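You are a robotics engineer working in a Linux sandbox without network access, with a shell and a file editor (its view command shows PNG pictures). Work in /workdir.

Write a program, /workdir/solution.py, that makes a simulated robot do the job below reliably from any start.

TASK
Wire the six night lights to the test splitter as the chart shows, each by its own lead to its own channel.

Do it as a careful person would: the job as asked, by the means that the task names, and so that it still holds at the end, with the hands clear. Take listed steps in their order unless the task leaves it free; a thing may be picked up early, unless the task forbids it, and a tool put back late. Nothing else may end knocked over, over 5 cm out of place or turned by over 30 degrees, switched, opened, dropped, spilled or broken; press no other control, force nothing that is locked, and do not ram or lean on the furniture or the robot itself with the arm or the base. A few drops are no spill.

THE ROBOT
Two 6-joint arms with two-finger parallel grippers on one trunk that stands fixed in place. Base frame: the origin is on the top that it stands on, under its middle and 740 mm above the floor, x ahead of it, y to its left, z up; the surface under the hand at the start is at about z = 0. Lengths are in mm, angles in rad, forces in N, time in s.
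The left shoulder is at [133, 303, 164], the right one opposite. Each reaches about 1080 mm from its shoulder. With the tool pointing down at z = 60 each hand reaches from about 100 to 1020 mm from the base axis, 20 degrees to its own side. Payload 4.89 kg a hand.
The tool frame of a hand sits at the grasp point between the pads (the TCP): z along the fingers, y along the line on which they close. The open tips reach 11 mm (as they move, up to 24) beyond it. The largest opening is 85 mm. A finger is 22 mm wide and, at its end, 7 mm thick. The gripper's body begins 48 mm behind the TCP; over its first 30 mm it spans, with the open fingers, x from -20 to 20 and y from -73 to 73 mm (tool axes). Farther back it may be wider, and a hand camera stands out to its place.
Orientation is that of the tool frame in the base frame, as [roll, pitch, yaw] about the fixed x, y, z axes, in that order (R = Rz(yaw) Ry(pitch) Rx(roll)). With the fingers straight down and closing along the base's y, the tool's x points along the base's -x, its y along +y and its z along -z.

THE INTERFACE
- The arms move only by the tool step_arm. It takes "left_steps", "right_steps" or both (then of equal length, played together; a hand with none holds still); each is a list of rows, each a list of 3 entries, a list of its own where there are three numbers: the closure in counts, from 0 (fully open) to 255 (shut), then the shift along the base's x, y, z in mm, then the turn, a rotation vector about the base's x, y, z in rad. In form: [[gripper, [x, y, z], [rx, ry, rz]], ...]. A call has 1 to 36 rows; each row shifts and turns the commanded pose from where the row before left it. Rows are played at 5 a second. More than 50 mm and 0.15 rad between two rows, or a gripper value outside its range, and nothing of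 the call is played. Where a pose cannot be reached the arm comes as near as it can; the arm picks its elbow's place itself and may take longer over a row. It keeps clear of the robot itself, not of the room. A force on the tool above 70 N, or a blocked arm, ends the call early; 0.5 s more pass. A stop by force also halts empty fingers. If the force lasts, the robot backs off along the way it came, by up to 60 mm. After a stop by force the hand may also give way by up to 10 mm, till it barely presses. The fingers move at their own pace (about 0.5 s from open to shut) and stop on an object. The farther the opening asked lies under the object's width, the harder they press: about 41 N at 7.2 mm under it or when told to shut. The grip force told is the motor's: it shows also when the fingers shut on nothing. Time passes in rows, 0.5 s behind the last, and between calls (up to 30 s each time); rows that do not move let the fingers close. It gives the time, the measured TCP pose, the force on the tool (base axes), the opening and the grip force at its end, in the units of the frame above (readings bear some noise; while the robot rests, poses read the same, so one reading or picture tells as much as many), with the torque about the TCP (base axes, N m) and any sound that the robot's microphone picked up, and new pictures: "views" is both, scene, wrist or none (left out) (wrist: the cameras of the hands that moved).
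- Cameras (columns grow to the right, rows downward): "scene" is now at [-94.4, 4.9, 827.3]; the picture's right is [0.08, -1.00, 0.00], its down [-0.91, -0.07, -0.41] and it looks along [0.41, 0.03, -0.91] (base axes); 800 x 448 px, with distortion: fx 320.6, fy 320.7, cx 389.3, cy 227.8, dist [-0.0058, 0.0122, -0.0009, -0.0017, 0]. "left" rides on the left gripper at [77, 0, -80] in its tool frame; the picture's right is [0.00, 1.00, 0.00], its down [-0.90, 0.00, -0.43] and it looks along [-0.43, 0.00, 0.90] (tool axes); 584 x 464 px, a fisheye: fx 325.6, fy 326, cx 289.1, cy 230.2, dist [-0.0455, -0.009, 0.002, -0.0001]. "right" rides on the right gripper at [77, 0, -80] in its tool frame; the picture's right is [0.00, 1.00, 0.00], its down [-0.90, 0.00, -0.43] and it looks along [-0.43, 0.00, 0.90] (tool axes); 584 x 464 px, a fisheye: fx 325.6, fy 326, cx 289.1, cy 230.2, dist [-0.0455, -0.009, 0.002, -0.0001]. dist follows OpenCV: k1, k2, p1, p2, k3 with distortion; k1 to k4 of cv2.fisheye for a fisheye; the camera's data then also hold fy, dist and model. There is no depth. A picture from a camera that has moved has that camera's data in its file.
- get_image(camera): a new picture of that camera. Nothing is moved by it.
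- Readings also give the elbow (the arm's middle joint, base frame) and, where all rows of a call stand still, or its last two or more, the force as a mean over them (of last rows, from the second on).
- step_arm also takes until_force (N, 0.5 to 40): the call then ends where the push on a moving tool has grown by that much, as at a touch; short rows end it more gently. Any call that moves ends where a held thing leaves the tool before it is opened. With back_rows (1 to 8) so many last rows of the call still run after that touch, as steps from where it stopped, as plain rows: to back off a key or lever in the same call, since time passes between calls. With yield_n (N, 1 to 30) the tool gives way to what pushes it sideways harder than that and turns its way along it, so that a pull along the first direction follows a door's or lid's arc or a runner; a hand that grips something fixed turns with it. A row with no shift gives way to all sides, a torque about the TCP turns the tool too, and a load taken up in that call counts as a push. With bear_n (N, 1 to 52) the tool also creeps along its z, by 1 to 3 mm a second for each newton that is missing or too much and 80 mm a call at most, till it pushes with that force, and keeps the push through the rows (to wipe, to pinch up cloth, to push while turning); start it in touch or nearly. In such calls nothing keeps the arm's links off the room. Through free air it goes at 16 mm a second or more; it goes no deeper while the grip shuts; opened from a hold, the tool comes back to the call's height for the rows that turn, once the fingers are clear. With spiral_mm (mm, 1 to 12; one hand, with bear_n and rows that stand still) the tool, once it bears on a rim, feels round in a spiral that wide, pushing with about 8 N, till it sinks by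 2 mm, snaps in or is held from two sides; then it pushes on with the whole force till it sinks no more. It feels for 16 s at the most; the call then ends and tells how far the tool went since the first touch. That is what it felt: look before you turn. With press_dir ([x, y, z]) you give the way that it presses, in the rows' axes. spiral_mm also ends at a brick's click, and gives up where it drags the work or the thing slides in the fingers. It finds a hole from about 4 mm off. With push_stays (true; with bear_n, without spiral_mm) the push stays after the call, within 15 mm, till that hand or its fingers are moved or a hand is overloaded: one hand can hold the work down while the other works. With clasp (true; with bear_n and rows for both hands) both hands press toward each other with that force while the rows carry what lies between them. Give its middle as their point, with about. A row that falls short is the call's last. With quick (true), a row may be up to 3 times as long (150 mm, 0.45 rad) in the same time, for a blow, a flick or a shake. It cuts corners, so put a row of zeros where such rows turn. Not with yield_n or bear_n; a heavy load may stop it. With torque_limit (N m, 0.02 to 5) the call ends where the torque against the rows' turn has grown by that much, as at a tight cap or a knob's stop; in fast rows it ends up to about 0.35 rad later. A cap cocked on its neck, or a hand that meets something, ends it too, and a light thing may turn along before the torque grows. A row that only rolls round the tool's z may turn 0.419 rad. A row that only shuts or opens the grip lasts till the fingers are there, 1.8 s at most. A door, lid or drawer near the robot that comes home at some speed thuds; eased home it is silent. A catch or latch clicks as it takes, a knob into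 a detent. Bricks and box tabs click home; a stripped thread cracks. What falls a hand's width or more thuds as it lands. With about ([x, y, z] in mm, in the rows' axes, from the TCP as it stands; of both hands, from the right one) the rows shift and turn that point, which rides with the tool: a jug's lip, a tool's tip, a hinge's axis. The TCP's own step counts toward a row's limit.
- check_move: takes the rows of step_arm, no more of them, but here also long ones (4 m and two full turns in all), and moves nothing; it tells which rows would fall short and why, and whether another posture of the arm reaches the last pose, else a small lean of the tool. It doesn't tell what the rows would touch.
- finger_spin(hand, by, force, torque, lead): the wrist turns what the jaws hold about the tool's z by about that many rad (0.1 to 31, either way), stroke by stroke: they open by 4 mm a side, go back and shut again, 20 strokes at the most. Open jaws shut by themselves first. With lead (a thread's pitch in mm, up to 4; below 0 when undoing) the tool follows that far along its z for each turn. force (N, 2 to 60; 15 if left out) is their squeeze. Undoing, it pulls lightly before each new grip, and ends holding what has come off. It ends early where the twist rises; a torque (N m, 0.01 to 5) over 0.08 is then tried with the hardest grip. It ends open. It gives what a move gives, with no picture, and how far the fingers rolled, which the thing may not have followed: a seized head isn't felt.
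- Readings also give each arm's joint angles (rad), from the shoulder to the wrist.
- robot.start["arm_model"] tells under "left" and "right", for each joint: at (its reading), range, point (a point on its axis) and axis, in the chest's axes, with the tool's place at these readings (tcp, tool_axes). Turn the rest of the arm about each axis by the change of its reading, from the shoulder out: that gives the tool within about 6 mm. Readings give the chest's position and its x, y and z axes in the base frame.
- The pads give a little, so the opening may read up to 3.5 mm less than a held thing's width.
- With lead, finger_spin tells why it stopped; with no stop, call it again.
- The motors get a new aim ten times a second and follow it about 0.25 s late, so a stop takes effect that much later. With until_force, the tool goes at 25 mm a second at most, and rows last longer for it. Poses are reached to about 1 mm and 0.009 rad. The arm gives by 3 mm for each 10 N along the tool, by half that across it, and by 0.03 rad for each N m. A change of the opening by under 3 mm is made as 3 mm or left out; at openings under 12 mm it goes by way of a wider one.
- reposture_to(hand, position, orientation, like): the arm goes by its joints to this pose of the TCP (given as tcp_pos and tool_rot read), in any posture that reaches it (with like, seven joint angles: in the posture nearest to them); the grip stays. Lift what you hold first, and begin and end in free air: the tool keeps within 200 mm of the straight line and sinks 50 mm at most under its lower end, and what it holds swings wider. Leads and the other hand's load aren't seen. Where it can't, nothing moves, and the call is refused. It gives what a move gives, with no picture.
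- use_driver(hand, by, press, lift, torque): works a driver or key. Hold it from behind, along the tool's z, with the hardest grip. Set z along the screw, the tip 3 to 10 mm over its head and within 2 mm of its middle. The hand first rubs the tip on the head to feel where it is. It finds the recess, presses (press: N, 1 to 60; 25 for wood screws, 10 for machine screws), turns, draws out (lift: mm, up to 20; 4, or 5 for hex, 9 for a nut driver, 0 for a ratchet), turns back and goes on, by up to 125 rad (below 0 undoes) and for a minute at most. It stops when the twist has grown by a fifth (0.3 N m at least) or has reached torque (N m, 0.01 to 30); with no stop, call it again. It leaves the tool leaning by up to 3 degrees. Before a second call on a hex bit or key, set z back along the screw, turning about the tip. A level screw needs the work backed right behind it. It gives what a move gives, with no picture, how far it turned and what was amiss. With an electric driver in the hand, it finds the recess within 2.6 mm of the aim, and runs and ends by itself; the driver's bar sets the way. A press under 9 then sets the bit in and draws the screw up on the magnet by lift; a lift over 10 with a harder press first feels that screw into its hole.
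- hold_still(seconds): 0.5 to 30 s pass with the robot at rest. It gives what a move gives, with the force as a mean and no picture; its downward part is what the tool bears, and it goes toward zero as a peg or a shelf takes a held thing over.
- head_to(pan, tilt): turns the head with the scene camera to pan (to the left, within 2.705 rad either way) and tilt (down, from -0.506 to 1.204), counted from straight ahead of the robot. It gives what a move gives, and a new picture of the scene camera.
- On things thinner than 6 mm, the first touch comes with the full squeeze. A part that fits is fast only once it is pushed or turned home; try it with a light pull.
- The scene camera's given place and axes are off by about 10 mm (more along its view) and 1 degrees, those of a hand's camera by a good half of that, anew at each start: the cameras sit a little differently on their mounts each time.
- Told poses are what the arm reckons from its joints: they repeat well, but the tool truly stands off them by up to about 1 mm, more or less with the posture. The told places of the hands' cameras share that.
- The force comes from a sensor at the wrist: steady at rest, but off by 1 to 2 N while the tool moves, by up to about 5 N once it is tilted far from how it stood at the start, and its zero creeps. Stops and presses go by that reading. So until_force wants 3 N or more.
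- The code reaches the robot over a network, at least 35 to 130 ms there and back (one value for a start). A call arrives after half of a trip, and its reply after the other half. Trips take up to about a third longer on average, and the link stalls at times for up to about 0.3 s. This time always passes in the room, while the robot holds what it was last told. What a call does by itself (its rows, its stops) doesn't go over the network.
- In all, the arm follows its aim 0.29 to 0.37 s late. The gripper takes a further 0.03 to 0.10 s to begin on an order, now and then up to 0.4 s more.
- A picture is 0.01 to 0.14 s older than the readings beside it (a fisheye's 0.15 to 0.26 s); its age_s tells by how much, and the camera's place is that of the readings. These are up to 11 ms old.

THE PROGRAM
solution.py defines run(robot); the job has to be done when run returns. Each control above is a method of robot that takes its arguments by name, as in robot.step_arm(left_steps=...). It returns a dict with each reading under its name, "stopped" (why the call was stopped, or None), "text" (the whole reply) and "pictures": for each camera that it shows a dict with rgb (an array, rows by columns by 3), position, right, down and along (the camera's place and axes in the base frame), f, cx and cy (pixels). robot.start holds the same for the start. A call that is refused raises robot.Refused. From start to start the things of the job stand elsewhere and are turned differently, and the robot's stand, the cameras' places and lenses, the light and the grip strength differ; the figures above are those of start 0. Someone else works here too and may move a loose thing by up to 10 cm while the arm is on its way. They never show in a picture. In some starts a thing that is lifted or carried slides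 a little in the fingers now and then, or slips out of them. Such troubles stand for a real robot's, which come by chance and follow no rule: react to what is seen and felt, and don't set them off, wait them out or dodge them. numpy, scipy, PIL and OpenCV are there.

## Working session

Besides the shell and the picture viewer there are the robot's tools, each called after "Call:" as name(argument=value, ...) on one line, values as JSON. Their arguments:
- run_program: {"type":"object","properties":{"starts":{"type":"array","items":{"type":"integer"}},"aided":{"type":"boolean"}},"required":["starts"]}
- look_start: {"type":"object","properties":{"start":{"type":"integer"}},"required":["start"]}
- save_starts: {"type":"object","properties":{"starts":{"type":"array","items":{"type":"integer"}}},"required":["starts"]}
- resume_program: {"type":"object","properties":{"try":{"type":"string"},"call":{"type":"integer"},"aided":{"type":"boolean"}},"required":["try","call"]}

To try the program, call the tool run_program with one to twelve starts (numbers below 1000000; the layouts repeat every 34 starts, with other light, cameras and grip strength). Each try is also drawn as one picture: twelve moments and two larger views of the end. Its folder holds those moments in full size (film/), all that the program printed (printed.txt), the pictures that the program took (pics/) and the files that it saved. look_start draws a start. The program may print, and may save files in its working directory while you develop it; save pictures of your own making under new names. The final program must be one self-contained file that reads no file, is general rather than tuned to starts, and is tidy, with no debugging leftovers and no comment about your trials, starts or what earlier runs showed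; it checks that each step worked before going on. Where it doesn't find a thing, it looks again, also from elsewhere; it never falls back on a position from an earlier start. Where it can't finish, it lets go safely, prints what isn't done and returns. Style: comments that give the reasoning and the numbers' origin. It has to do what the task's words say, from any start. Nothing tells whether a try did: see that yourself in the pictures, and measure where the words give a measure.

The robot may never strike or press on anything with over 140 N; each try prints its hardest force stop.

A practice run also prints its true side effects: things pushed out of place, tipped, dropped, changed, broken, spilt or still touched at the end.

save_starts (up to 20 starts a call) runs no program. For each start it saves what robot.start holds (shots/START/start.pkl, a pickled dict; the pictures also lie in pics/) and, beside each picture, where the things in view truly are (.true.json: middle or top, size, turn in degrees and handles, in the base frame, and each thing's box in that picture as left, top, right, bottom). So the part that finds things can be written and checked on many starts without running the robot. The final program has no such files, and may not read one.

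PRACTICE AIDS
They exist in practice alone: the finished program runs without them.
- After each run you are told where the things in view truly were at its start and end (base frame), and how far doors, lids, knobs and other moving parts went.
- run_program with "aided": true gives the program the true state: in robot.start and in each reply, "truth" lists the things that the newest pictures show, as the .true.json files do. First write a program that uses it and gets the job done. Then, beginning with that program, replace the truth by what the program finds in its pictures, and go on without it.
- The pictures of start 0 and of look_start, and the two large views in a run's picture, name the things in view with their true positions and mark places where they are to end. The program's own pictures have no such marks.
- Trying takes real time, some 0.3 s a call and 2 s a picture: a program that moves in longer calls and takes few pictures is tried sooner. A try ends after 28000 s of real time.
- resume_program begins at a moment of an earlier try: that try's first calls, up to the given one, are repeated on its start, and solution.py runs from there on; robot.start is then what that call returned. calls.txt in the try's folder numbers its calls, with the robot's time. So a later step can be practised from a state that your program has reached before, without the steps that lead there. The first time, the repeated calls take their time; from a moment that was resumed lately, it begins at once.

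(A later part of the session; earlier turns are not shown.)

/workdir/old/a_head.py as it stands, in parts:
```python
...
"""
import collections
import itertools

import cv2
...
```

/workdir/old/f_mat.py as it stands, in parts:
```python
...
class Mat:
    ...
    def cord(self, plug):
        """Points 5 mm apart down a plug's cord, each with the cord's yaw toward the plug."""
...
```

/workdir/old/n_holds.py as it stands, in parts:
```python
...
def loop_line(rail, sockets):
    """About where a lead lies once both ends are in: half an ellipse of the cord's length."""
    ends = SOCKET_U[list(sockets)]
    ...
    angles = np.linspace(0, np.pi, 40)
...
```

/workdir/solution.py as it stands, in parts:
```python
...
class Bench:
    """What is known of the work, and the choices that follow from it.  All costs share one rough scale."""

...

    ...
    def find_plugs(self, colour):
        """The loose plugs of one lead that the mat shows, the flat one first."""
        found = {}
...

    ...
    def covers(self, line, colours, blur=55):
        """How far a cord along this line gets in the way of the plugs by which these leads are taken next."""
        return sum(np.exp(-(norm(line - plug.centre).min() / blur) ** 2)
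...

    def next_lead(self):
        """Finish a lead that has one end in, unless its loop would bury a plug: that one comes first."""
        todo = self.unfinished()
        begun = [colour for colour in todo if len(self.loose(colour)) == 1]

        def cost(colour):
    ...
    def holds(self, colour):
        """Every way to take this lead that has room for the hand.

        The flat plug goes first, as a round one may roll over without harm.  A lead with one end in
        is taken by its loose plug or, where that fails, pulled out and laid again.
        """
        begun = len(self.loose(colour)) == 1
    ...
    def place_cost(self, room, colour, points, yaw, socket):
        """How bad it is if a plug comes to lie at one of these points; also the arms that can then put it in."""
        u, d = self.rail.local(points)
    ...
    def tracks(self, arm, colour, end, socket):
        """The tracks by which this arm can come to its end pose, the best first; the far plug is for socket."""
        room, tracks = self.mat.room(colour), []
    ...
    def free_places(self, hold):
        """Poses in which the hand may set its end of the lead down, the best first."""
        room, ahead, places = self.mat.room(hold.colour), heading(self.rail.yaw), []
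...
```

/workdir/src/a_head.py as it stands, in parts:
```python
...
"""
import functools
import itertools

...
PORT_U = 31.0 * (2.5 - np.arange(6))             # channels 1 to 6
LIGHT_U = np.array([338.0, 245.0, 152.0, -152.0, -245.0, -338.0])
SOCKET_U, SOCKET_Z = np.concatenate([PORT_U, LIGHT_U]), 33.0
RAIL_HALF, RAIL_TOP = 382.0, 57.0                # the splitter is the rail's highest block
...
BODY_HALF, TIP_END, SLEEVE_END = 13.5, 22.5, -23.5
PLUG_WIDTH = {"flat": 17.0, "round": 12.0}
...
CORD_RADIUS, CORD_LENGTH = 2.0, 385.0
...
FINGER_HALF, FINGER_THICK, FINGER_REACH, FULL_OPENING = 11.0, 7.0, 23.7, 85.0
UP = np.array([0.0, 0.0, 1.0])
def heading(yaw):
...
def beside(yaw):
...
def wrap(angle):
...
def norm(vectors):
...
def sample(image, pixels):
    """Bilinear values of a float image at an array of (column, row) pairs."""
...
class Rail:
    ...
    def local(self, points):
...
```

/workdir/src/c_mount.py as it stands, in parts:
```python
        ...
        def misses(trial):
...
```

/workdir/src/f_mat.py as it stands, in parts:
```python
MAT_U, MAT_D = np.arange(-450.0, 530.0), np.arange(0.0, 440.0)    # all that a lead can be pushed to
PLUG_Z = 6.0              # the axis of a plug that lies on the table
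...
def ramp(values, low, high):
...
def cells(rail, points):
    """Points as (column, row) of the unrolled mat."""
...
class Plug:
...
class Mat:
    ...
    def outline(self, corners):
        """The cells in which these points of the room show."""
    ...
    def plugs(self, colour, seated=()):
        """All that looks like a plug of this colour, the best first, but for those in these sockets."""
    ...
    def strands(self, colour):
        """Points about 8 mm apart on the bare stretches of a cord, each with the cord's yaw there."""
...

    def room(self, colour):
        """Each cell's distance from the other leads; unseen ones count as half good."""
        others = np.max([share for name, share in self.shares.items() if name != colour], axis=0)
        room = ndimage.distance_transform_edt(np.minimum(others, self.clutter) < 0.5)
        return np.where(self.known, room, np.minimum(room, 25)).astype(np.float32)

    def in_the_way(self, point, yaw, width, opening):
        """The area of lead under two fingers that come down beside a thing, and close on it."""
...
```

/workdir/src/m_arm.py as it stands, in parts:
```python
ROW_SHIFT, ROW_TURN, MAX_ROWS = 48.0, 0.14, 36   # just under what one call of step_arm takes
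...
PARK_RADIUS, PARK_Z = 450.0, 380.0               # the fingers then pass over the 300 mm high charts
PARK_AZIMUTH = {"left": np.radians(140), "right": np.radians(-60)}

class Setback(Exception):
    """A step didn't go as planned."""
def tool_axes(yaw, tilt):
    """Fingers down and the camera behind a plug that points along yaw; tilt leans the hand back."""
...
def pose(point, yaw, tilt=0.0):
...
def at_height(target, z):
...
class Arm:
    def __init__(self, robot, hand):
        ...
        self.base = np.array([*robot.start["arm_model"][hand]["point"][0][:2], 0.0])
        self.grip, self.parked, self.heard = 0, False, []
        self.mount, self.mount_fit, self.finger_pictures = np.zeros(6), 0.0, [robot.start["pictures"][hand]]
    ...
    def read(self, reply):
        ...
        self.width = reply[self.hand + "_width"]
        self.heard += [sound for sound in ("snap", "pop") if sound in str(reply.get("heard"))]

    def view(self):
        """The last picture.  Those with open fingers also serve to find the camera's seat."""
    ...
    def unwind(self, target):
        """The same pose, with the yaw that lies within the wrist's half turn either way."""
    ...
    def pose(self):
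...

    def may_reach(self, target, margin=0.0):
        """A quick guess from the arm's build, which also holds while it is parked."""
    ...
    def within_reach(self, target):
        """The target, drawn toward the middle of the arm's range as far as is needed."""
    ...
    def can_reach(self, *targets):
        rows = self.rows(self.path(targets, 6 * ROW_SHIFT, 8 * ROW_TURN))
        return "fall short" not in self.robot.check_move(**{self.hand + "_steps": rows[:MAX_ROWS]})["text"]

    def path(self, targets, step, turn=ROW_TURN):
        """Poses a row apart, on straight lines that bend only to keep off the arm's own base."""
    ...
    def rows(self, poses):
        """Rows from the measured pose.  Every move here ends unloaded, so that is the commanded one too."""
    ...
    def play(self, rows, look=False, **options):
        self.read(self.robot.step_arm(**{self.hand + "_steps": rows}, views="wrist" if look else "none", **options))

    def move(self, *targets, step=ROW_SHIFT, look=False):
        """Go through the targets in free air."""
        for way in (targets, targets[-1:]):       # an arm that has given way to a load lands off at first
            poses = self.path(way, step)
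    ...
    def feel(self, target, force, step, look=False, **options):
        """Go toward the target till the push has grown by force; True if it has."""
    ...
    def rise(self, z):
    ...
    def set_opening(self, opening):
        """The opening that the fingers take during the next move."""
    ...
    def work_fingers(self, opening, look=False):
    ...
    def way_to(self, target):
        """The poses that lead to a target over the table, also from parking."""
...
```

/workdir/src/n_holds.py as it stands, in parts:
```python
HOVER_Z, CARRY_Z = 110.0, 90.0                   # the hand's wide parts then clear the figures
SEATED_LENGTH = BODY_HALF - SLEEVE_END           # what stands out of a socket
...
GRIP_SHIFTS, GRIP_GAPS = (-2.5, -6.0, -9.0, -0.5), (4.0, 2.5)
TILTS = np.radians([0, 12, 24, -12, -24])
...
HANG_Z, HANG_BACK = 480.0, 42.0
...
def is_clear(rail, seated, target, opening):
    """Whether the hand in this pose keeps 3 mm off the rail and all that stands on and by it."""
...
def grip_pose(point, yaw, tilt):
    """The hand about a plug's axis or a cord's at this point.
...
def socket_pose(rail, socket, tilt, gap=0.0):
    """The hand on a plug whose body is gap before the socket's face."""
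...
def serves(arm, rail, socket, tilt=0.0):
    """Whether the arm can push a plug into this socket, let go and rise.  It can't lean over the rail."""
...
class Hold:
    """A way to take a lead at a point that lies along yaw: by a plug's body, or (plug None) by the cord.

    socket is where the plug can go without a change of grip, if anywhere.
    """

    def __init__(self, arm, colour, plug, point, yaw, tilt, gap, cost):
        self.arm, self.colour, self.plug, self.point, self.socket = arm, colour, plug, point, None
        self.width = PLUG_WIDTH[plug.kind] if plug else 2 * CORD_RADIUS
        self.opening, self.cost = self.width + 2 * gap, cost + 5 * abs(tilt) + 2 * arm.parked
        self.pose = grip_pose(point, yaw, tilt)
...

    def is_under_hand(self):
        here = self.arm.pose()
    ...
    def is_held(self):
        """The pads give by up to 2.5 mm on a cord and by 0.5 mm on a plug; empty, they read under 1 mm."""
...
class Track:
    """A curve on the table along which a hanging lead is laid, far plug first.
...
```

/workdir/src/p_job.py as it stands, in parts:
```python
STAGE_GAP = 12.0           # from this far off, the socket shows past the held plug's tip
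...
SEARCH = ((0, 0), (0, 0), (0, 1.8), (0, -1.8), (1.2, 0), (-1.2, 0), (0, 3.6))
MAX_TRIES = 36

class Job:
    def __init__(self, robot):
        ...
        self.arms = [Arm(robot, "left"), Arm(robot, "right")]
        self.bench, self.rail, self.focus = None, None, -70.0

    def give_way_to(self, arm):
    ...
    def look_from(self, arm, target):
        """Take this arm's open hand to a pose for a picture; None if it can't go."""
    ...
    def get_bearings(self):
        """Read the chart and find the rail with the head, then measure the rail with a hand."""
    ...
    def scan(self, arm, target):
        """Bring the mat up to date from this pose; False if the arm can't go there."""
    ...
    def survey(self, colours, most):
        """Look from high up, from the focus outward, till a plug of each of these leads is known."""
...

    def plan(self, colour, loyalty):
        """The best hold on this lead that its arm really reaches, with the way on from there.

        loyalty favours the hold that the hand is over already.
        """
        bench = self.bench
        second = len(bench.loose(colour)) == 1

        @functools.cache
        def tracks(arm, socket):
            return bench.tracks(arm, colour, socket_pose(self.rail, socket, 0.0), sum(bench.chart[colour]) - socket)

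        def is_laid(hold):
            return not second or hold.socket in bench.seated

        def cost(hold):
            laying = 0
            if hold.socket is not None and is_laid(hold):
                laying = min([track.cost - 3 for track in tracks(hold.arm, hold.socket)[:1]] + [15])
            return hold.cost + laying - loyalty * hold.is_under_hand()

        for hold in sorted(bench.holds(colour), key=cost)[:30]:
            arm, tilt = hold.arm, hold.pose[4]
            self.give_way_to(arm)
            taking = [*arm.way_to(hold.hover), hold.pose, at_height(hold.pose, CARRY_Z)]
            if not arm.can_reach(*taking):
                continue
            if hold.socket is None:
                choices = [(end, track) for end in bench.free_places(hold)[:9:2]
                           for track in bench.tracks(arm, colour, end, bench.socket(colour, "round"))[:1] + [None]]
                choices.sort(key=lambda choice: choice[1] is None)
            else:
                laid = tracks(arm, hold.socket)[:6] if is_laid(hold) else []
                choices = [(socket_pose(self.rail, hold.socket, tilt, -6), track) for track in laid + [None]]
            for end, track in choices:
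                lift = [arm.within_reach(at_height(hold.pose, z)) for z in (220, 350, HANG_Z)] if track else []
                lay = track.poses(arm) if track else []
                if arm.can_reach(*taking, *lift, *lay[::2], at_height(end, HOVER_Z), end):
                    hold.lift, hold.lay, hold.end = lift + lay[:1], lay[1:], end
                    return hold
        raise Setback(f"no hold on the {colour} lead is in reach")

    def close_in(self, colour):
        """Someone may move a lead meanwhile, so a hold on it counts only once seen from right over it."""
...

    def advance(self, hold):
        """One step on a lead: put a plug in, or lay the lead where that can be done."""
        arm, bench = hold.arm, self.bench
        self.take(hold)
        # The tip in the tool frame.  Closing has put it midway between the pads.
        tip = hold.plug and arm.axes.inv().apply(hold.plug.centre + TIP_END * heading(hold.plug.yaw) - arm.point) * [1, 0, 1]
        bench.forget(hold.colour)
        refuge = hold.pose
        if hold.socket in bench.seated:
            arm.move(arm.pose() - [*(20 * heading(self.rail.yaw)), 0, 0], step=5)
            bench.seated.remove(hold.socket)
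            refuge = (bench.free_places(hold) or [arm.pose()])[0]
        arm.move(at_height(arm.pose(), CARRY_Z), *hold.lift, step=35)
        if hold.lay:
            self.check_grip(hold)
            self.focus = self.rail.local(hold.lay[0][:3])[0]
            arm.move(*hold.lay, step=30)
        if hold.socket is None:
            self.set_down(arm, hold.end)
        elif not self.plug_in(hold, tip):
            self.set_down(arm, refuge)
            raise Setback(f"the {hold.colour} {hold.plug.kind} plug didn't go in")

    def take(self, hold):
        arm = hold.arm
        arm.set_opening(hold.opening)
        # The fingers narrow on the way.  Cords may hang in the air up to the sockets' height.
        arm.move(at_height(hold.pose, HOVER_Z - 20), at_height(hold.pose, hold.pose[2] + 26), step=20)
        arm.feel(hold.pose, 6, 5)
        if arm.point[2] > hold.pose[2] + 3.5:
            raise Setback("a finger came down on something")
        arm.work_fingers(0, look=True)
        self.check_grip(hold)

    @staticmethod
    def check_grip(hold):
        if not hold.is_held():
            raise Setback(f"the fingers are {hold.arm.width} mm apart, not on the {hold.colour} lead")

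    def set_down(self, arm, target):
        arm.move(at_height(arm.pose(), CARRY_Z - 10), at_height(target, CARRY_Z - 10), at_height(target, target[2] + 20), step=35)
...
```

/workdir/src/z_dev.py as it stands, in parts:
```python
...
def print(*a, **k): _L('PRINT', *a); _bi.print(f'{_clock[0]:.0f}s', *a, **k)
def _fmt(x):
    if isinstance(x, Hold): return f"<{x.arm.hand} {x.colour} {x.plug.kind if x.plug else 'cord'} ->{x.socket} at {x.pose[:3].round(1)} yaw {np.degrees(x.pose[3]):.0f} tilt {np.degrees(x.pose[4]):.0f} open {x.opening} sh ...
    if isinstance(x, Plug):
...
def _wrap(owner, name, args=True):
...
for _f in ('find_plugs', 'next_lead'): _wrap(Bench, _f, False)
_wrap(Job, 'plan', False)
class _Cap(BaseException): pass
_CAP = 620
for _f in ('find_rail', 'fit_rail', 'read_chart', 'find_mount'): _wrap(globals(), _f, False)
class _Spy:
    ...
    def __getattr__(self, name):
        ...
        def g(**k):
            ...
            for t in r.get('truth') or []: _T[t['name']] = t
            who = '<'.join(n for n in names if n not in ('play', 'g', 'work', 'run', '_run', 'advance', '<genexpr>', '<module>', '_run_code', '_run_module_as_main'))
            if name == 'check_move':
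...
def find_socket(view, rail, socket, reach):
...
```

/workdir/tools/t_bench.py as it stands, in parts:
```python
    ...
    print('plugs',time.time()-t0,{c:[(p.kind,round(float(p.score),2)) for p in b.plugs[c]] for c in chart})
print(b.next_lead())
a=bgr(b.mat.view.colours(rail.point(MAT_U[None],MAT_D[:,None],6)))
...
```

View /workdir/v/m1.png

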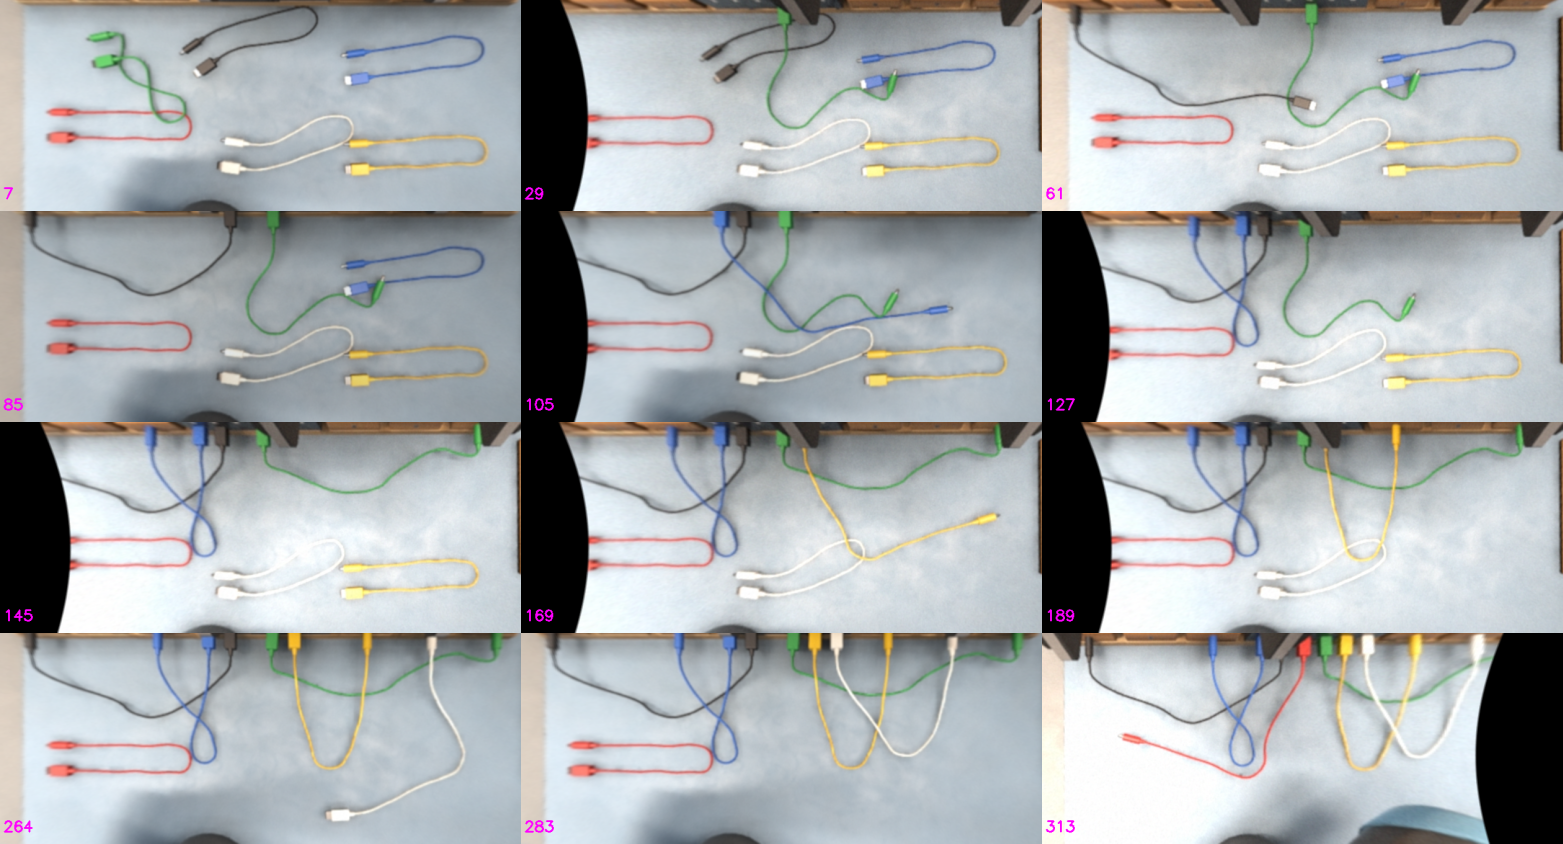

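View /workdir/v/m.png

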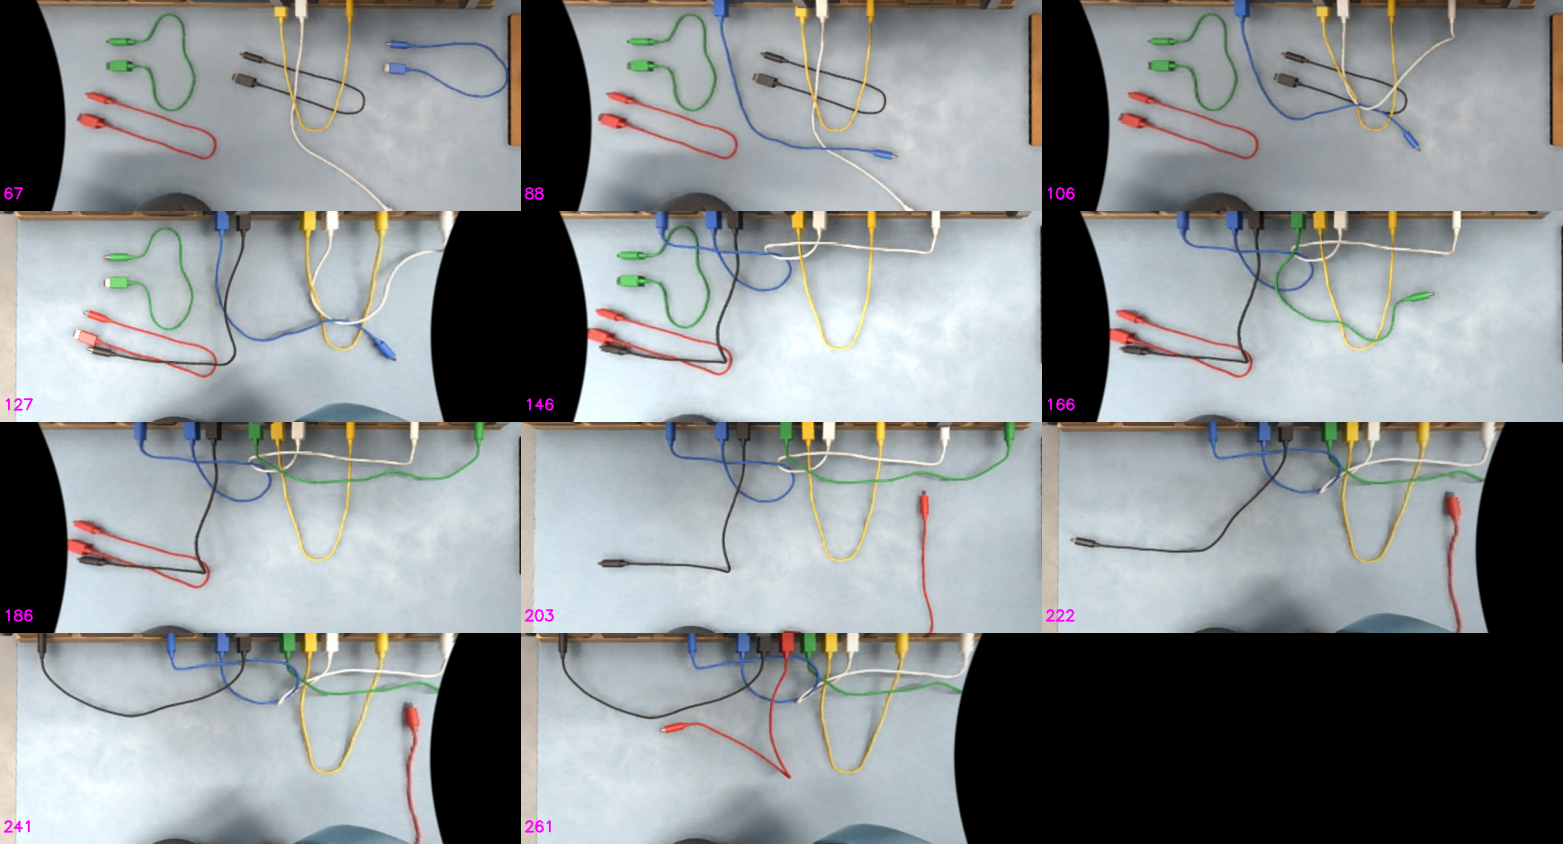

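```bash
cd /workdir && mkdir -p old/v13 && cp src/*.py old/v13/ && python3 - <<'EOF'
import re
def sub(path, old, new, count=1):
    s=open(path).read()
    assert old in s, (path, old)
    open(path,'w').write(s.replace(old,new,count))

sub('src/a_head.py','import functools\n','import collections\nimport functools\n')
# ---- arm
sub('src/m_arm.py','PARK_AZIMUTH = {"left": np.radians(140), "right": np.radians(-60)}',
    'PARK_AZIMUTH = {"left": np.radians(140), "right": np.radians(-30)}   # on the right, a wall may be near')
sub('src/m_arm.py','self.grip, self.parked, self.heard = 0, False, []','self.grip, self.parked, self.heard = 0, False, collections.Counter()')
sub('src/m_arm.py','''        self.heard += [sound for sound in ("snap", "pop") if sound in str(reply.get("heard"))]''',
    '''        self.heard.update({sound: str(reply.get("heard")).count(sound) for sound in ("snap", "pop")})''')
sub('src/m_arm.py','''        rows = self.rows(self.path(targets, 6 * ROW_SHIFT, 8 * ROW_TURN))
        return "fall short" not in self.robot.check_move(**{self.hand + "_steps": rows[:MAX_ROWS]})["text"]
''','''        """Ask the robot, in rows as short as one call allows."""
        for stride in range(1, 9):
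            poses = self.path(targets, stride * ROW_SHIFT, stride * ROW_TURN)
            if len(poses) <= MAX_ROWS:
                break
        try:
            return "fall short" not in self.robot.check_move(**{self.hand + "_steps": self.rows(poses)})["text"]
        except self.robot.Refused:
            return False
''')
sub('src/m_arm.py','''        self.read(self.robot.step_arm(**{self.hand + "_steps": rows}, views="wrist" if look else "none", **options))
''','''        try:
            self.read(self.robot.step_arm(**{self.hand + "_steps": rows}, views="wrist" if look else "none", **options))
        except self.robot.Refused as refusal:
            raise Setback(f"a move was refused: {refusal}") from refusal
''')
sub('src/m_arm.py','''    def may_reach(self, target, margin=0.0):''','''    def shifted(self, shift):
        return self.pose() + [*shift, 0, 0]

    def may_reach(self, target, margin=0.0):''')
# ---- mat
sub('src/f_mat.py','''    def room(self, colour):
        """Each cell's distance from the other leads; unseen ones count as half good."""
        others = np.max([share for name, share in self.shares.items() if name != colour], axis=0)
        room = ndimage.distance_transform_edt(np.minimum(others, self.clutter) < 0.5)
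        return np.where(self.known, room, np.minimum(room, 25)).astype(np.float32)
''','''    def distance(self, colours):
        """Each cell's distance from these leads."""
        leads = np.minimum(sum(self.shares[colour] for colour in colours), self.clutter)
        return cv2.distanceTransform((leads < 0.5).astype(np.uint8), cv2.DIST_L2, 3)

    def room(self, colour):
        """Each cell's distance from the other leads; unseen ones count as half good."""
        room = self.distance(set(self.shares) - {colour})
        return np.where(self.known, room, np.minimum(room, 25))

    def filled(self, colour, socket):
        """The share of this colour where the rear half of a plug in this socket would show."""
        points = self.rail.point(SOCKET_U[socket] + np.arange(-4, 5), np.arange(13, 25)[:, None], SOCKET_Z + 3)
        return sample(self.shares[colour], self.outline(points)).mean()
''')
# ---- holds
sub('src/n_holds.py','''    socket is where the plug can go without a change of grip, if anywhere.
    """
''','''    socket is where the plug can go without a change of grip, if anywhere.  The hand goes on by the
    poses of lift and then, if it lays the lead along a track, by those of the track, to end.
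    """
''')
sub('src/n_holds.py','''        self.width = PLUG_WIDTH[plug.kind] if plug else 2 * CORD_RADIUS
''','''        self.lift, self.track, self.end = [], None, None
        self.width = PLUG_WIDTH[plug.kind] if plug else 2 * CORD_RADIUS
''')
sub('src/n_holds.py','''    def is_under_hand(self):''','''    def is_like(self, other):
        return (self.arm is other.arm and self.pose[4] == other.pose[4] and norm(self.point - other.point) < 20
                and abs(wrap(self.pose[3] - other.pose[3])) < 0.6)

    def is_under_hand(self):''')
EOF
cat > src/o_bench.py <<'EOF'
KINDS = ("flat", "round")
PLUG_SCORE = 0.55          # plugs score 0.7 to 0.9, crossing cords up to 0.45
TAUT_SPAN = 250.0          # between sockets farther apart, a loop in the cord pulls it tight


class Bench:
    """What is known of the work, and the choices that follow from it.  All costs share one rough scale."""

    def __init__(self, arms, rail, chart):
        self.arms, self.rail, self.chart, self.mat = arms, rail, chart, None
        self.colours = {socket: colour for colour, sockets in chart.items() for socket in sockets}
        self.seated, self.fast = set(), set()             # sockets with a plug in, and with one known to be home
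        self.plugs = {colour: [] for colour in chart}     # the loose ones
        self.misses = {colour: [] for colour in chart}    # where a hold came to nothing, or None
        self.landings = {colour: [] for colour in chart}  # where a far plug was meant to land

    def socket(self, colour, kind):
        return self.chart[colour][KINDS.index(kind)]

    def loose(self, colour):
        return [kind for kind in KINDS if self.socket(colour, kind) not in self.seated]

    def unfinished(self):
        return [colour for colour in self.chart if self.loose(colour)]

    def begun(self):
        return [colour for colour in self.chart if len(self.loose(colour)) == 1]

    def find_plugs(self, colour):
        """The loose plugs of one lead that the mat shows, the flat one first."""
        found = {}
        for plug in self.mat.plugs(colour, self.seated.intersection(self.chart[colour])):
            if plug.score > PLUG_SCORE:
                found.setdefault(plug.kind, plug)
        return [found[kind] for kind in self.loose(colour) if kind in found]

    def forget(self, colour):
        self.plugs[colour] = []
        self.mat.shares[colour][:] = 0

    def loop(self, colour):
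        """About where a lead lies once both ends are in: half an ellipse of the cord's length."""
        ends = SOCKET_U[list(self.chart[colour])]
        half = max(np.ptp(ends) / 2, 45)          # the stiff cord bends no tighter
        depth = np.sqrt(2 * (CORD_LENGTH / np.pi) ** 2 - half ** 2)
        angles = np.linspace(0, np.pi, 40)
        return self.rail.point(ends.mean() + half * np.cos(angles), SEATED_LENGTH + depth * np.sin(angles), 0)

    def covers(self, line, colours, blur=55):
        """How far a cord along this line gets in the way of the plugs by which these leads are taken next."""
        return sum(np.exp(-(norm(line - plug.centre).min() / blur) ** 2)
                   for colour in colours for plug in self.plugs[colour][:1])

    def next_lead(self):
        """Finish a lead that has one end in, unless its loop would bury a plug: that one comes first.

        Two half-wired leads on one side of the splitter would get hooked into each other.
        """
        todo, begun = self.unfinished(), self.begun()
        sides = {colour: SOCKET_U[self.socket(colour, "round")] > 0 for colour in todo}

        def cost(colour):
            others = [other for other in todo if other != colour]
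            stuck = 20 * (len(self.misses[colour]) // 3)
            if colour in begun:
                return stuck + 2 * self.covers(self.loop(colour), others)
            mates = [other for other in others if sides[other] == sides[colour]]
            outlet = self.rail.point(SOCKET_U[self.socket(colour, "flat")], np.arange(30, 120, 10), 0)
            threat = sum((1 if other in begun else 0.2) * self.covers(self.loop(other), [colour]) for other in others)
            return (stuck + 1.5 - min(threat, 1.2) + 2 * self.covers(outlet, others)
                    + self.covers(self.loop(colour), mates) + 10 * len(set(mates) & set(begun)))

        return min(todo, key=cost)

    def holds(self, colour):
        """Every way to take this lead that has room for the hand.

        The flat plug goes first, as a round one may roll over without harm.  A lead with one end in
        is taken by its loose plug or, where that fails, pulled out and laid again.
        """
        begun = colour in self.begun()
        spots = [(plug, plug.centre + shift * heading(plug.yaw), plug.yaw, gap,
                  0.4 * rank + 0.3 * (4 - gap) + 6 * (plug.kind == "round" and not begun))
                 for plug in self.plugs[colour] for rank, shift in enumerate(GRIP_SHIFTS) for gap in GRIP_GAPS]
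        for point, yaw in [] if begun else self.mat.strands(colour):
            # Best is the cord just behind a plug, with the hand facing that plug.
            onward = min((plug.centre - point for plug in self.plugs[colour]), key=norm, default=200 * UP)
            spots += [(None, point, facing, 5.0, 20 + abs(norm(onward) - 45) / 20 + 4 * (onward @ heading(facing) < 0))
                      for facing in (yaw, yaw + np.pi)]
        holds = [self.seated_hold(arm, socket, tilt)
                 for socket, arm, tilt in itertools.product(self.seated & set(self.chart[colour]), self.arms, TILTS)
                 if serves(arm, self.rail, socket, tilt)]
        # A fingertip may graze a cord, and tread on one (90 square mm) only when much else has failed.
        allowed = 12 + 15 * len(self.misses[colour] + self.landings[colour][1:])
        for plug, point, yaw, gap, cost in spots:
            width = PLUG_WIDTH[plug.kind] if plug else 2 * CORD_RADIUS
            covered = self.mat.in_the_way(point, yaw, width, width + 2 * gap)
            for arm, tilt in itertools.product(self.arms, TILTS) if covered <= allowed else ():
                hold = Hold(arm, colour, plug, point, yaw, tilt, gap, cost + 0.1 * covered)
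                if plug and serves(arm, self.rail, self.socket(colour, plug.kind), tilt):
                    hold.socket = self.socket(colour, plug.kind)
                if ((hold.socket is not None or not begun) and arm.may_reach(hold.pose) and arm.may_reach(hold.hover)
                        and is_clear(self.rail, self.seated, hold.pose, hold.opening)
                        and is_clear(self.rail, self.seated, hold.hover, FULL_OPENING)):
                    hold.cost += 10 * (hold.socket is None)
                    holds.append(hold)
        for hold in holds:
            repeats = sum(miss is not None and norm(miss - hold.point) < 25 for miss in self.misses[colour])
            hold.cost += 2.5 * repeats ** 2
        return holds

    def seated_hold(self, arm, socket, tilt=0.0, out=0.0):
        """The hold on a plug that stands in its socket, with a gap that the next plug leaves room for."""
        centre, yaw = self.rail.point(SOCKET_U[socket], BODY_HALF + out, SOCKET_Z), self.rail.yaw
        plug = Plug(self.colours[socket], KINDS[socket >= len(PORT_U)], centre, yaw, 1.0)
        hold = Hold(arm, plug.colour, plug, centre + GRIP_SHIFTS[0] * heading(yaw), yaw, tilt, min(GRIP_GAPS), 9)
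        hold.socket = socket
        return hold

    def place_cost(self, room, colour, points, yaw, socket):
        """How bad it is if a plug comes to lie at one of these points; also the arms that can then put it in."""
        u, d = self.rail.local(points)
        takers = [arm for arm in self.arms if serves(arm, self.rail, socket)
                  and any(arm.may_reach(grip_pose(points.mean(0), yaw, tilt), 25) for tilt in TILTS[:3:2])]
        bases = min(norm(points - arm.base).min() for arm in self.arms)
        if not takers or np.abs(u).max() > RAIL_HALF - 15 or d.min() < 95 or d.max() > MAT_D[-1] - 30 or bases < 150:
            return np.inf, takers
        loops = sum(np.exp(-(norm(self.loop(other) - points.mean(0)).min() / 40) ** 2)
                    for other in self.unfinished() if other != colour)
        # Close to a base, whether a plug can be taken hangs on which way it happens to point.
        cramped = 1 - max(ramp(norm(points - arm.base).min(), 200, 290) for arm in takers) * ramp(bases, 120, 230)
        # The fingers need 25 mm about the plug's axis, and the landing is good to 12 mm sideways.
        crowded = 1 - ramp(sample(room, cells(self.rail, points)).min(), 10, 45)
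        return 10 * crowded + 5 * cramped + 1.5 * loops, takers

    def tracks(self, arm, colour, end, socket):
        """The tracks by which this arm can come to its end pose, the best first; the far plug is for socket."""
        room, apart, tracks = self.mat.room(colour), self.mat.distance(set(self.begun()) - {colour}), []
        others = [other for other in self.unfinished() if other != colour]
        across = SOCKET_U[socket] - self.rail.local(end[:3])[0]
        for veer, bend in itertools.product(np.radians(np.arange(-60, 61, 15)), np.radians(np.arange(-120, 121, 20))):
            track = Track(end, veer, bend)
            landing, yaw = track.points[-5::2], track.yaws[-1]    # it lands up to 40 mm short
            cost, takers = self.place_cost(room, colour, landing, yaw, socket)
            if (abs(veer + bend) > 2.4 or cost == np.inf or not all(map(arm.may_reach, track.poses(arm)))
                    or min(norm(track.points - other.base).min() for other in self.arms) < 115):
                continue
            # The wrist will turn the far plug to the rail one way or the other.  The wrong way round
            # for the side of its socket leaves a loop in the cord.
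            looped = np.mean([(taker.unwind(pose(landing[1], yaw + error))[3] < yaw + error - np.pi) == (across > 0)
                              for taker in takers for error in (-0.5, 0.5)])
            places = cells(self.rail, track.points)
            track.cost = (cost + looped * (12 if abs(across) > TAUT_SPAN else 2)
                          + 2 * np.mean(sample(room, places[-13:-5]) < 25)        # a kinked cord lands shorter still
                          + 8 * (1 - ramp(sample(apart, places[14:]).min(), 5, 40))   # half-wired leads mustn't cross
                          + sum(6 * np.exp(-(norm(landing[-1] - tried) / 80) ** 2) for tried in self.landings[colour])
                          + 1.5 * self.covers(track.points, others, 25) + 0.6 * abs(veer) + 0.2 * abs(bend)
                          + norm(landing[1] - self.rail.point(SOCKET_U[socket], 0, 0)) / 110)
            tracks.append(track)
        return sorted(tracks, key=lambda track: track.cost)

    def free_places(self, hold):
        """Poses in which the hand may set its end of the lead down, the best first."""
        room, ahead, places = self.mat.room(hold.colour), heading(self.rail.yaw), []
        socket = self.socket(hold.colour, hold.plug.kind if hold.plug else "flat")
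        for u, d in itertools.product(range(-300, 301, 25), range(120, 260, 25)):
            point = self.rail.point(u, d, PLUG_Z if hold.plug else CORD_RADIUS)
            target = grip_pose(point, self.rail.yaw, hold.pose[4])
            points = point + np.outer([-10, 10] if hold.plug else [0, 25, 50], ahead)
            cost = self.place_cost(room, hold.colour, points, self.rail.yaw, socket)[0] + d / 100
            if cost < np.inf and hold.arm.may_reach(target, 5) and hold.arm.may_reach(at_height(target, CARRY_Z), 5):
                places.append((cost + abs(u - SOCKET_U[socket]) / 300, target))
        return [target for _, target in sorted(places, key=lambda place: place[0])]


EOF
python3 - <<'EOF'
s=open('/workdir/src/p_job.py').read()
head=s[:s.index('    def plan(self')]
close_in=s[s.index('    def close_in('):s.index('    def advance(')]
head=head.replace('MAX_TRIES = 36','MAX_STEPS = 48             # twelve do the job if nothing is in the way')
head=head.replace('''        self.bench, self.rail, self.focus = None, None, -70.0
''','''        self.bench, self.rail, self.focus = None, None, -70.0     # focus: the u at which the work goes on
        self.presses, self.inspected = collections.Counter(), False
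''')
new=head+'''    def plan(self, colour, loyalty):
        """The best hold on this lead that its arm really reaches, with the way on from there.

        loyalty favours the hold that the hand is over already.
        """
        bench, failed = self.bench, []

        @functools.cache
        def tracks(arm, socket):
            """A lead is laid whenever its other plug is loose."""
            far = sum(bench.chart[colour]) - socket
            return None if far in bench.seated else bench.tracks(arm, colour, socket_pose(self.rail, socket, 0.0), far)

        def cost(hold):
            laid = None if hold.socket is None else tracks(hold.arm, hold.socket)
            laying = 0 if laid is None else min([track.cost - 4 for track in laid[:1]] + [15])
            return hold.cost + laying - loyalty * hold.is_under_hand()

        for hold in sorted(bench.holds(colour), key=cost):
            if len(failed) < 40 and not any(map(hold.is_like, failed)):
                if self.find_way(hold, hold.socket is not None and tracks(hold.arm, hold.socket) or []):
                    return hold
                failed.append(hold)
        raise Setback(f"no hold on the {colour} lead is in reach")

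    def find_way(self, hold, tracks):
        """Settle the hold's way to its socket, by one of these tracks if possible, or to a free place."""
        arm, bench, tilt = hold.arm, self.bench, hold.pose[4]
        self.give_way_to(arm)
        taking = [*arm.way_to(hold.hover), hold.pose, at_height(hold.pose, CARRY_Z)]
        if not arm.can_reach(*taking):
            return False
        if hold.socket is None:
            far = bench.socket(hold.colour, "flat" if hold.plug and hold.plug.kind == "round" else "round")
            choices = [([end], track) for end in bench.free_places(hold)[:9:2]
                       for track in bench.tracks(arm, hold.colour, end, far)[:1] + [None]]
            choices.sort(key=lambda choice: choice[1] is None)
        else:
            gap = STAGE_GAP + TIP_END - BODY_HALF + norm(hold.point - hold.plug.centre)
            ends = [socket_pose(self.rail, hold.socket, tilt, gap) for gap in (gap, -6)]
            choices = [(ends, track) for track in tracks[:6] + [None]]
        for ends, track in choices:
            arrival = at_height(ends[0], CARRY_Z - 10)
            if track:
                lift = [arm.within_reach(at_height(hold.pose, z)) for z in (220, 350, HANG_Z)] + track.poses(arm)[:1]
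            else:                                 # a leaning hand passes its own base best upright
                middle = (arm.unwind(taking[-1]) + arm.unwind(arrival)) / 2
                lift = [arm.within_reach(middle * [1, 1, 1, 1, 0])] if tilt else []
            if arm.can_reach(*taking, *lift, *(track.poses(arm)[2::2] if track else []), arrival, *ends):
                hold.lift, hold.track, hold.end = lift, track, ends[-1]
                return True
        return False

'''+close_in+'''    def advance(self, hold):
        """One step on a lead: put a plug in, or lay the lead where that can be done."""
        arm, bench, refuge = hold.arm, self.bench, hold.pose
        self.take(hold)
        # The tip in the tool frame.  Closing has put it midway between the pads.
        tip = hold.plug and arm.axes.inv().apply(hold.plug.centre + TIP_END * heading(hold.plug.yaw) - arm.point)
        bench.forget(hold.colour)
        try:
            if hold.socket in bench.seated:
                refuge = (bench.free_places(hold) or [refuge])[0]
                self.pull_out(hold)
            arm.move(at_height(arm.pose(), CARRY_Z), *hold.lift, step=35)
            if hold.track:
                self.check_grip(hold)
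                bench.landings[hold.colour].append(hold.track.points[-1])
                self.focus = self.rail.local(hold.track.points[-1])[0]
                arm.move(*hold.track.poses(arm)[1:], step=30)
            if hold.socket is None:
                self.set_down(arm, hold.end)
            else:
                self.plug_in(hold, tip * [1, 0, 1])
        except Setback:
            if hold.is_held() and hold.socket not in bench.seated:
                self.set_down(arm, refuge)
            raise

    def take(self, hold):
        arm = hold.arm
        arm.set_opening(hold.opening)
        # The fingers narrow on the way.  Cords may hang in the air up to the sockets' height.
        arm.move(at_height(hold.pose, HOVER_Z - 20), at_height(hold.pose, hold.pose[2] + 26), step=20)
        arm.feel(hold.pose, 6, 5)
        if arm.point[2] > hold.pose[2] + 3.5:
            raise Setback("a finger came down on something")
        arm.work_fingers(0, look=True)
        self.check_grip(hold)

    @staticmethod
    def check_grip(hold):
        if not hold.is_held():
            raise Setback(f"the fingers are {hold.arm.width} mm apart, not on the {hold.colour} lead")

    def pull_out(self, hold):
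        arm, pops = hold.arm, hold.arm.heard["pop"]
        self.bench.fast.discard(hold.socket)
        arm.move(arm.shifted(-20 * heading(self.rail.yaw)), step=5)
        self.check_grip(hold)
        self.bench.seated.remove(hold.socket)
        arm.heard["pop"] = pops

    def set_down(self, arm, target):
        arm.rise(CARRY_Z - 10)
        arm.move(at_height(target, CARRY_Z - 10), at_height(target, target[2] + 20), step=35)
        arm.feel(target, 5, 5)
        self.let_go(arm)

    @staticmethod
    def let_go(arm):
        """Open by 2.5 mm a side, which the next plug in the splitter leaves room for, and rise."""
        if arm.grip > 220:
            arm.work_fingers(max(arm.width + 5.5, 14))
        arm.rise(HOVER_Z)

    def plug_in(self, hold, tip):
        """Push the held plug in till it snaps, and let go.  If it won't go in, the hand ends clear of the socket."""
        arm, rail, ahead, snaps = hold.arm, self.rail, heading(self.rail.yaw), hold.arm.heard["snap"]

        def tip_at(point):
            return pose(point - tool_axes(rail.yaw, hold.pose[4]).apply(tip), rail.yaw, hold.pose[4])

        def depth():
            return (arm.point + arm.axes.apply(tip) - mouth) @ ahead

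        def push(force, **options):
            arm.feel(arm.shifted(max(15 - depth(), 8) * ahead), force, 1.5, **options)
            return arm.heard["snap"] > snaps

        def is_in_mouth():
            """The socket then keeps the tip from moving sideways."""
            before = arm.pose()
            caught = arm.feel(arm.shifted(3 * beside(rail.yaw)), 4, 0.6)
            arm.move(before)
            return caught

        mouth = rail.point(SOCKET_U[hold.socket], 0, SOCKET_Z)
        stage = tip_at(mouth - STAGE_GAP * ahead)
        # Coming straight down close to the face, the fingers stay inside the neighbours' cords.
        arm.move(at_height(stage, stage[2] + 28), step=35)
        self.check_grip(hold)
        if arm.feel(stage, 8, 5, look=True) and arm.point[2] > stage[2] + 3:
            raise Setback("something lies before the socket")
        seen = find_socket(arm.view(), rail, hold.socket, 6)
        mouth = mouth if seen is None else seen
        for side, up in SEARCH:
            self.check_grip(hold)
            aim = tip_at(mouth + side * beside(rail.yaw) + up * UP - 5 * ahead)
            if arm.feel(aim, 6, 3):               # a finger has met the next plug's shoulder: go over it
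                arm.move(arm.shifted(-2 * ahead), arm.shifted(10 * UP - 2 * ahead), at_height(aim, aim[2] + 10), step=8)
                arm.feel(aim, 8, 3)
            # Giving way sideways finds the mouth, but under a hard push it would cock the plug.
            home = push(12, yield_n=2) or push(19) or depth() > 1.5 and push(27)
            if home or depth() > 0 and is_in_mouth():
                if home or push(40):
                    self.bench.fast.add(hold.socket)
                self.bench.seated.add(hold.socket)
                self.inspected = False
                self.let_go(arm)
                return
            arm.move(arm.shifted(-max(depth() + 8, 2) * ahead), step=8)
        raise Setback(f"the {hold.colour} {hold.plug.kind} plug didn't go in")

    def press_home(self, socket):
        """Push on the shoulders of a plug in doubt, where the pads can't slide; that also tells if it is there."""
        bench, rail = self.bench, self.rail
        self.presses[socket] += 1
        # The pads' front edge is 5 mm farther from the face than a held body would be.
        behind, past = (socket_pose(rail, socket, 0.0, 2 * BODY_HALF + out - 5) for out in (10, -9))
        arm = next((arm for arm in self.by_turn() if serves(arm, rail, socket)
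                    and self.look_from(arm, at_height(behind, HOVER_Z))), None)
        if arm is None:
            raise Setback("a plug in doubt is out of reach")
        snaps = arm.heard["snap"]
        arm.set_opening(20)
        arm.move(at_height(behind, HOVER_Z - 20), at_height(behind, behind[2] + 26), step=20)
        if arm.feel(behind, 6, 5) and arm.point[2] > behind[2] + 2:
            raise Setback("a finger came down on something")
        arm.work_fingers(7)                       # wider than the cord, narrower than either body
        for force in (27, 40):
            touched = arm.feel(past, force, 1.5)
            out = rail.local(arm.point)[1] - FINGER_HALF - 2 * BODY_HALF
            if not touched or out < -5:
                bench.seated.remove(socket)
            elif arm.heard["snap"] > snaps or out < 1.5:
                bench.fast.add(socket)
            if socket in bench.fast or socket not in bench.seated:
                break
        arm.move(arm.shifted(-4 * heading(rail.yaw)), step=4)
        self.let_go(arm)
        if socket in bench.seated - bench.fast:   # it is jammed: begin anew
            self.advance(bench.seated_hold(arm, socket, out=out))

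    def by_turn(self):
        """The arms, the one at work first."""
        return sorted(self.arms, key=lambda arm: arm.parked)

    def inspect(self):
        """Look down on the sockets.  A plug that doesn't show is in doubt; after a pop that this
        doesn't explain, all are."""
        bench, missing = self.bench, set()
        for u in sorted((LIGHT_U[1], 0, LIGHT_U[4]), key=lambda u: u * np.sign(-self.focus)):
            near = {socket for socket in bench.seated if abs(SOCKET_U[socket] - u) < 100}
            station = pose(self.rail.point(u, -10, 200), self.rail.yaw, np.radians(-15))
            if near and any(self.scan(arm, station) for arm in self.by_turn()):
                missing |= {socket for socket in near if bench.mat.filled(bench.colours[socket], socket) < 0.3}
        popped = sum(arm.heard.pop("pop", 0) for arm in self.arms)
        bench.fast -= bench.seated if popped > len(missing) else missing
        self.inspected = True

    def wire(self):
        """One step on the lead whose turn it is."""
        bench, hold = self.bench, None
        self.survey(bench.unfinished(), 3)
        colour = bench.next_lead()
        try:
            hold = self.close_in(colour)
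            self.advance(hold)
        except Setback:
            bench.misses[colour].append(hold and hold.point)
            raise

    def step(self):
        """Do what is most pressing; False when nothing is left."""
        bench = self.bench
        doubtful = bench and [socket for socket in bench.seated - bench.fast if self.presses[socket] < 3]
        if not bench:
            self.get_bearings()
        elif doubtful:
            self.press_home(doubtful[0])
        elif any(arm.heard["pop"] for arm in self.arms) or not (bench.unfinished() or self.inspected):
            self.inspect()
        elif bench.unfinished():
            self.wire()
        else:
            return False
        return True

    def free_hands(self):
        for arm in self.arms:
            try:
                self.let_go(arm)
            except Setback as setback:
                print(f"The {arm.hand} hand isn't clear: {setback}.")

    def report(self):
        if not self.bench:
            print("Not done: no lead is wired.")
            return
        left = [f"the {colour} lead's {kind} plug" for colour, sockets in self.bench.chart.items()
                for kind, socket in zip(KINDS, sockets) if socket not in self.bench.fast]
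        print(f"Not done: {', '.join(left)}." if left else "All six lights are wired.")


def run(robot):
    job = Job(robot)
    for _ in range(MAX_STEPS):
        try:
            if not job.step():
                break
        except Setback as setback:
            print(f"Trying again: {setback}.")
            job.free_hands()
    job.report()
'''
open('/workdir/src/p_job.py','w').write(new)
z=open('/workdir/src/z_dev.py').read()
z=z.replace('''(f" land {(x.lay[0][:2]-[HANG_BACK,0]).round()}" if x.lay else '')''','''(f" land {x.track.points[-1][:2].round()} tc{x.track.cost:.1f}" if x.track else '')''')
z=z.replace("_CAP = 620","_CAP = 900")
z=z.replace("_wrap(Job, 'plan', False)","_wrap(Job, 'plan', False); _wrap(Mat, 'filled')")
z=z.replace("('play', 'g', 'work', 'run',","('play', 'g', 'step', 'wire', 'run',")
open('/workdir/src/z_dev.py','w').write(z)
EOF
tools/build.sh; sed -i "s/^print(b.next_lead())/print(b.next_lead())/" tools/t_bench.py; python3 tools/t_bench.py 010_start0 | cut -c1-150 | sed 's/np.float64//g' | tail -25; grep -h "HEARD" runs/013*/log.txt | grep -o "HEARD [a-z, ]*" | sort | uniq -c; grep -n '^3[3-5][0-9] ' runs/013_start13/calls.txt | tail -3
```

```text
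1392 solution.py
black
blue 629 0.21 [('left', 'flat', 0, (0.0)), ('right', 'flat', 0, (0.0)), ('left', 'flat', 0, (0.4))]
    left 38 0.07 [(5.9), (6.4), (6.6)]
    right 36 0.07 [(5.9), (6.4), (7.2)]
    free 107 0.09
black 760 0.24 [('left', 'flat', 1, (0.0)), ('right', 'flat', 1, (0.0)), ('left', 'flat', 1, (0.4))]
    left 42 0.08 [(4.9), (5.9), (9.0)]
    right 39 0.08 [(9.4), (11.9), (12.9)]
    free 107 0.09
red 374 0.14 [('right', 'round', 7, (6.0)), ('right', 'round', 7, (6.4)), ('right', 'round', 7, (6.4))]
    left 44 0.08 [(4.2), (4.9), (4.9)]
    right 42 0.08 [(4.2), (4.9), (4.9)]
    free 130 0.09
green 526 0.19 [('right', 'flat', 3, (0.0)), ('right', 'flat', 3, (0.4)), ('right', 'flat', 3, (0.4))]
    left 50 0.08 [(6.2), (6.6), (6.6)]
    right 45 0.08 [(6.2), (6.6), (6.6)]
    free 130 0.09
yellow 609 0.2 [('left', 'flat', 4, (0.0)), ('right', 'flat', 4, (0.0)), ('left', 'flat', 4, (0.4))]
    left 51 0.08 [(2.6), (3.0), (3.1)]
    right 47 0.08 [(2.6), (3.0), (3.1)]
    free 107 0.09
white 678 0.21 [('left', 'flat', 5, (0.0)), ('right', 'flat', 5, (0.0)), ('left', 'flat', 5, (0.4))]
    left 48 0.08 [(3.9), (4.0), (4.1)]
    right 43 0.08 [(3.9), (4.0), (4.1)]
    free 107 0.09
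     21 HEARD pop
    113 HEARD snap tip
357:357 506.8 s step_arm
358:358 509.0 s step_arm
359:359 510.8 s step_arm
```

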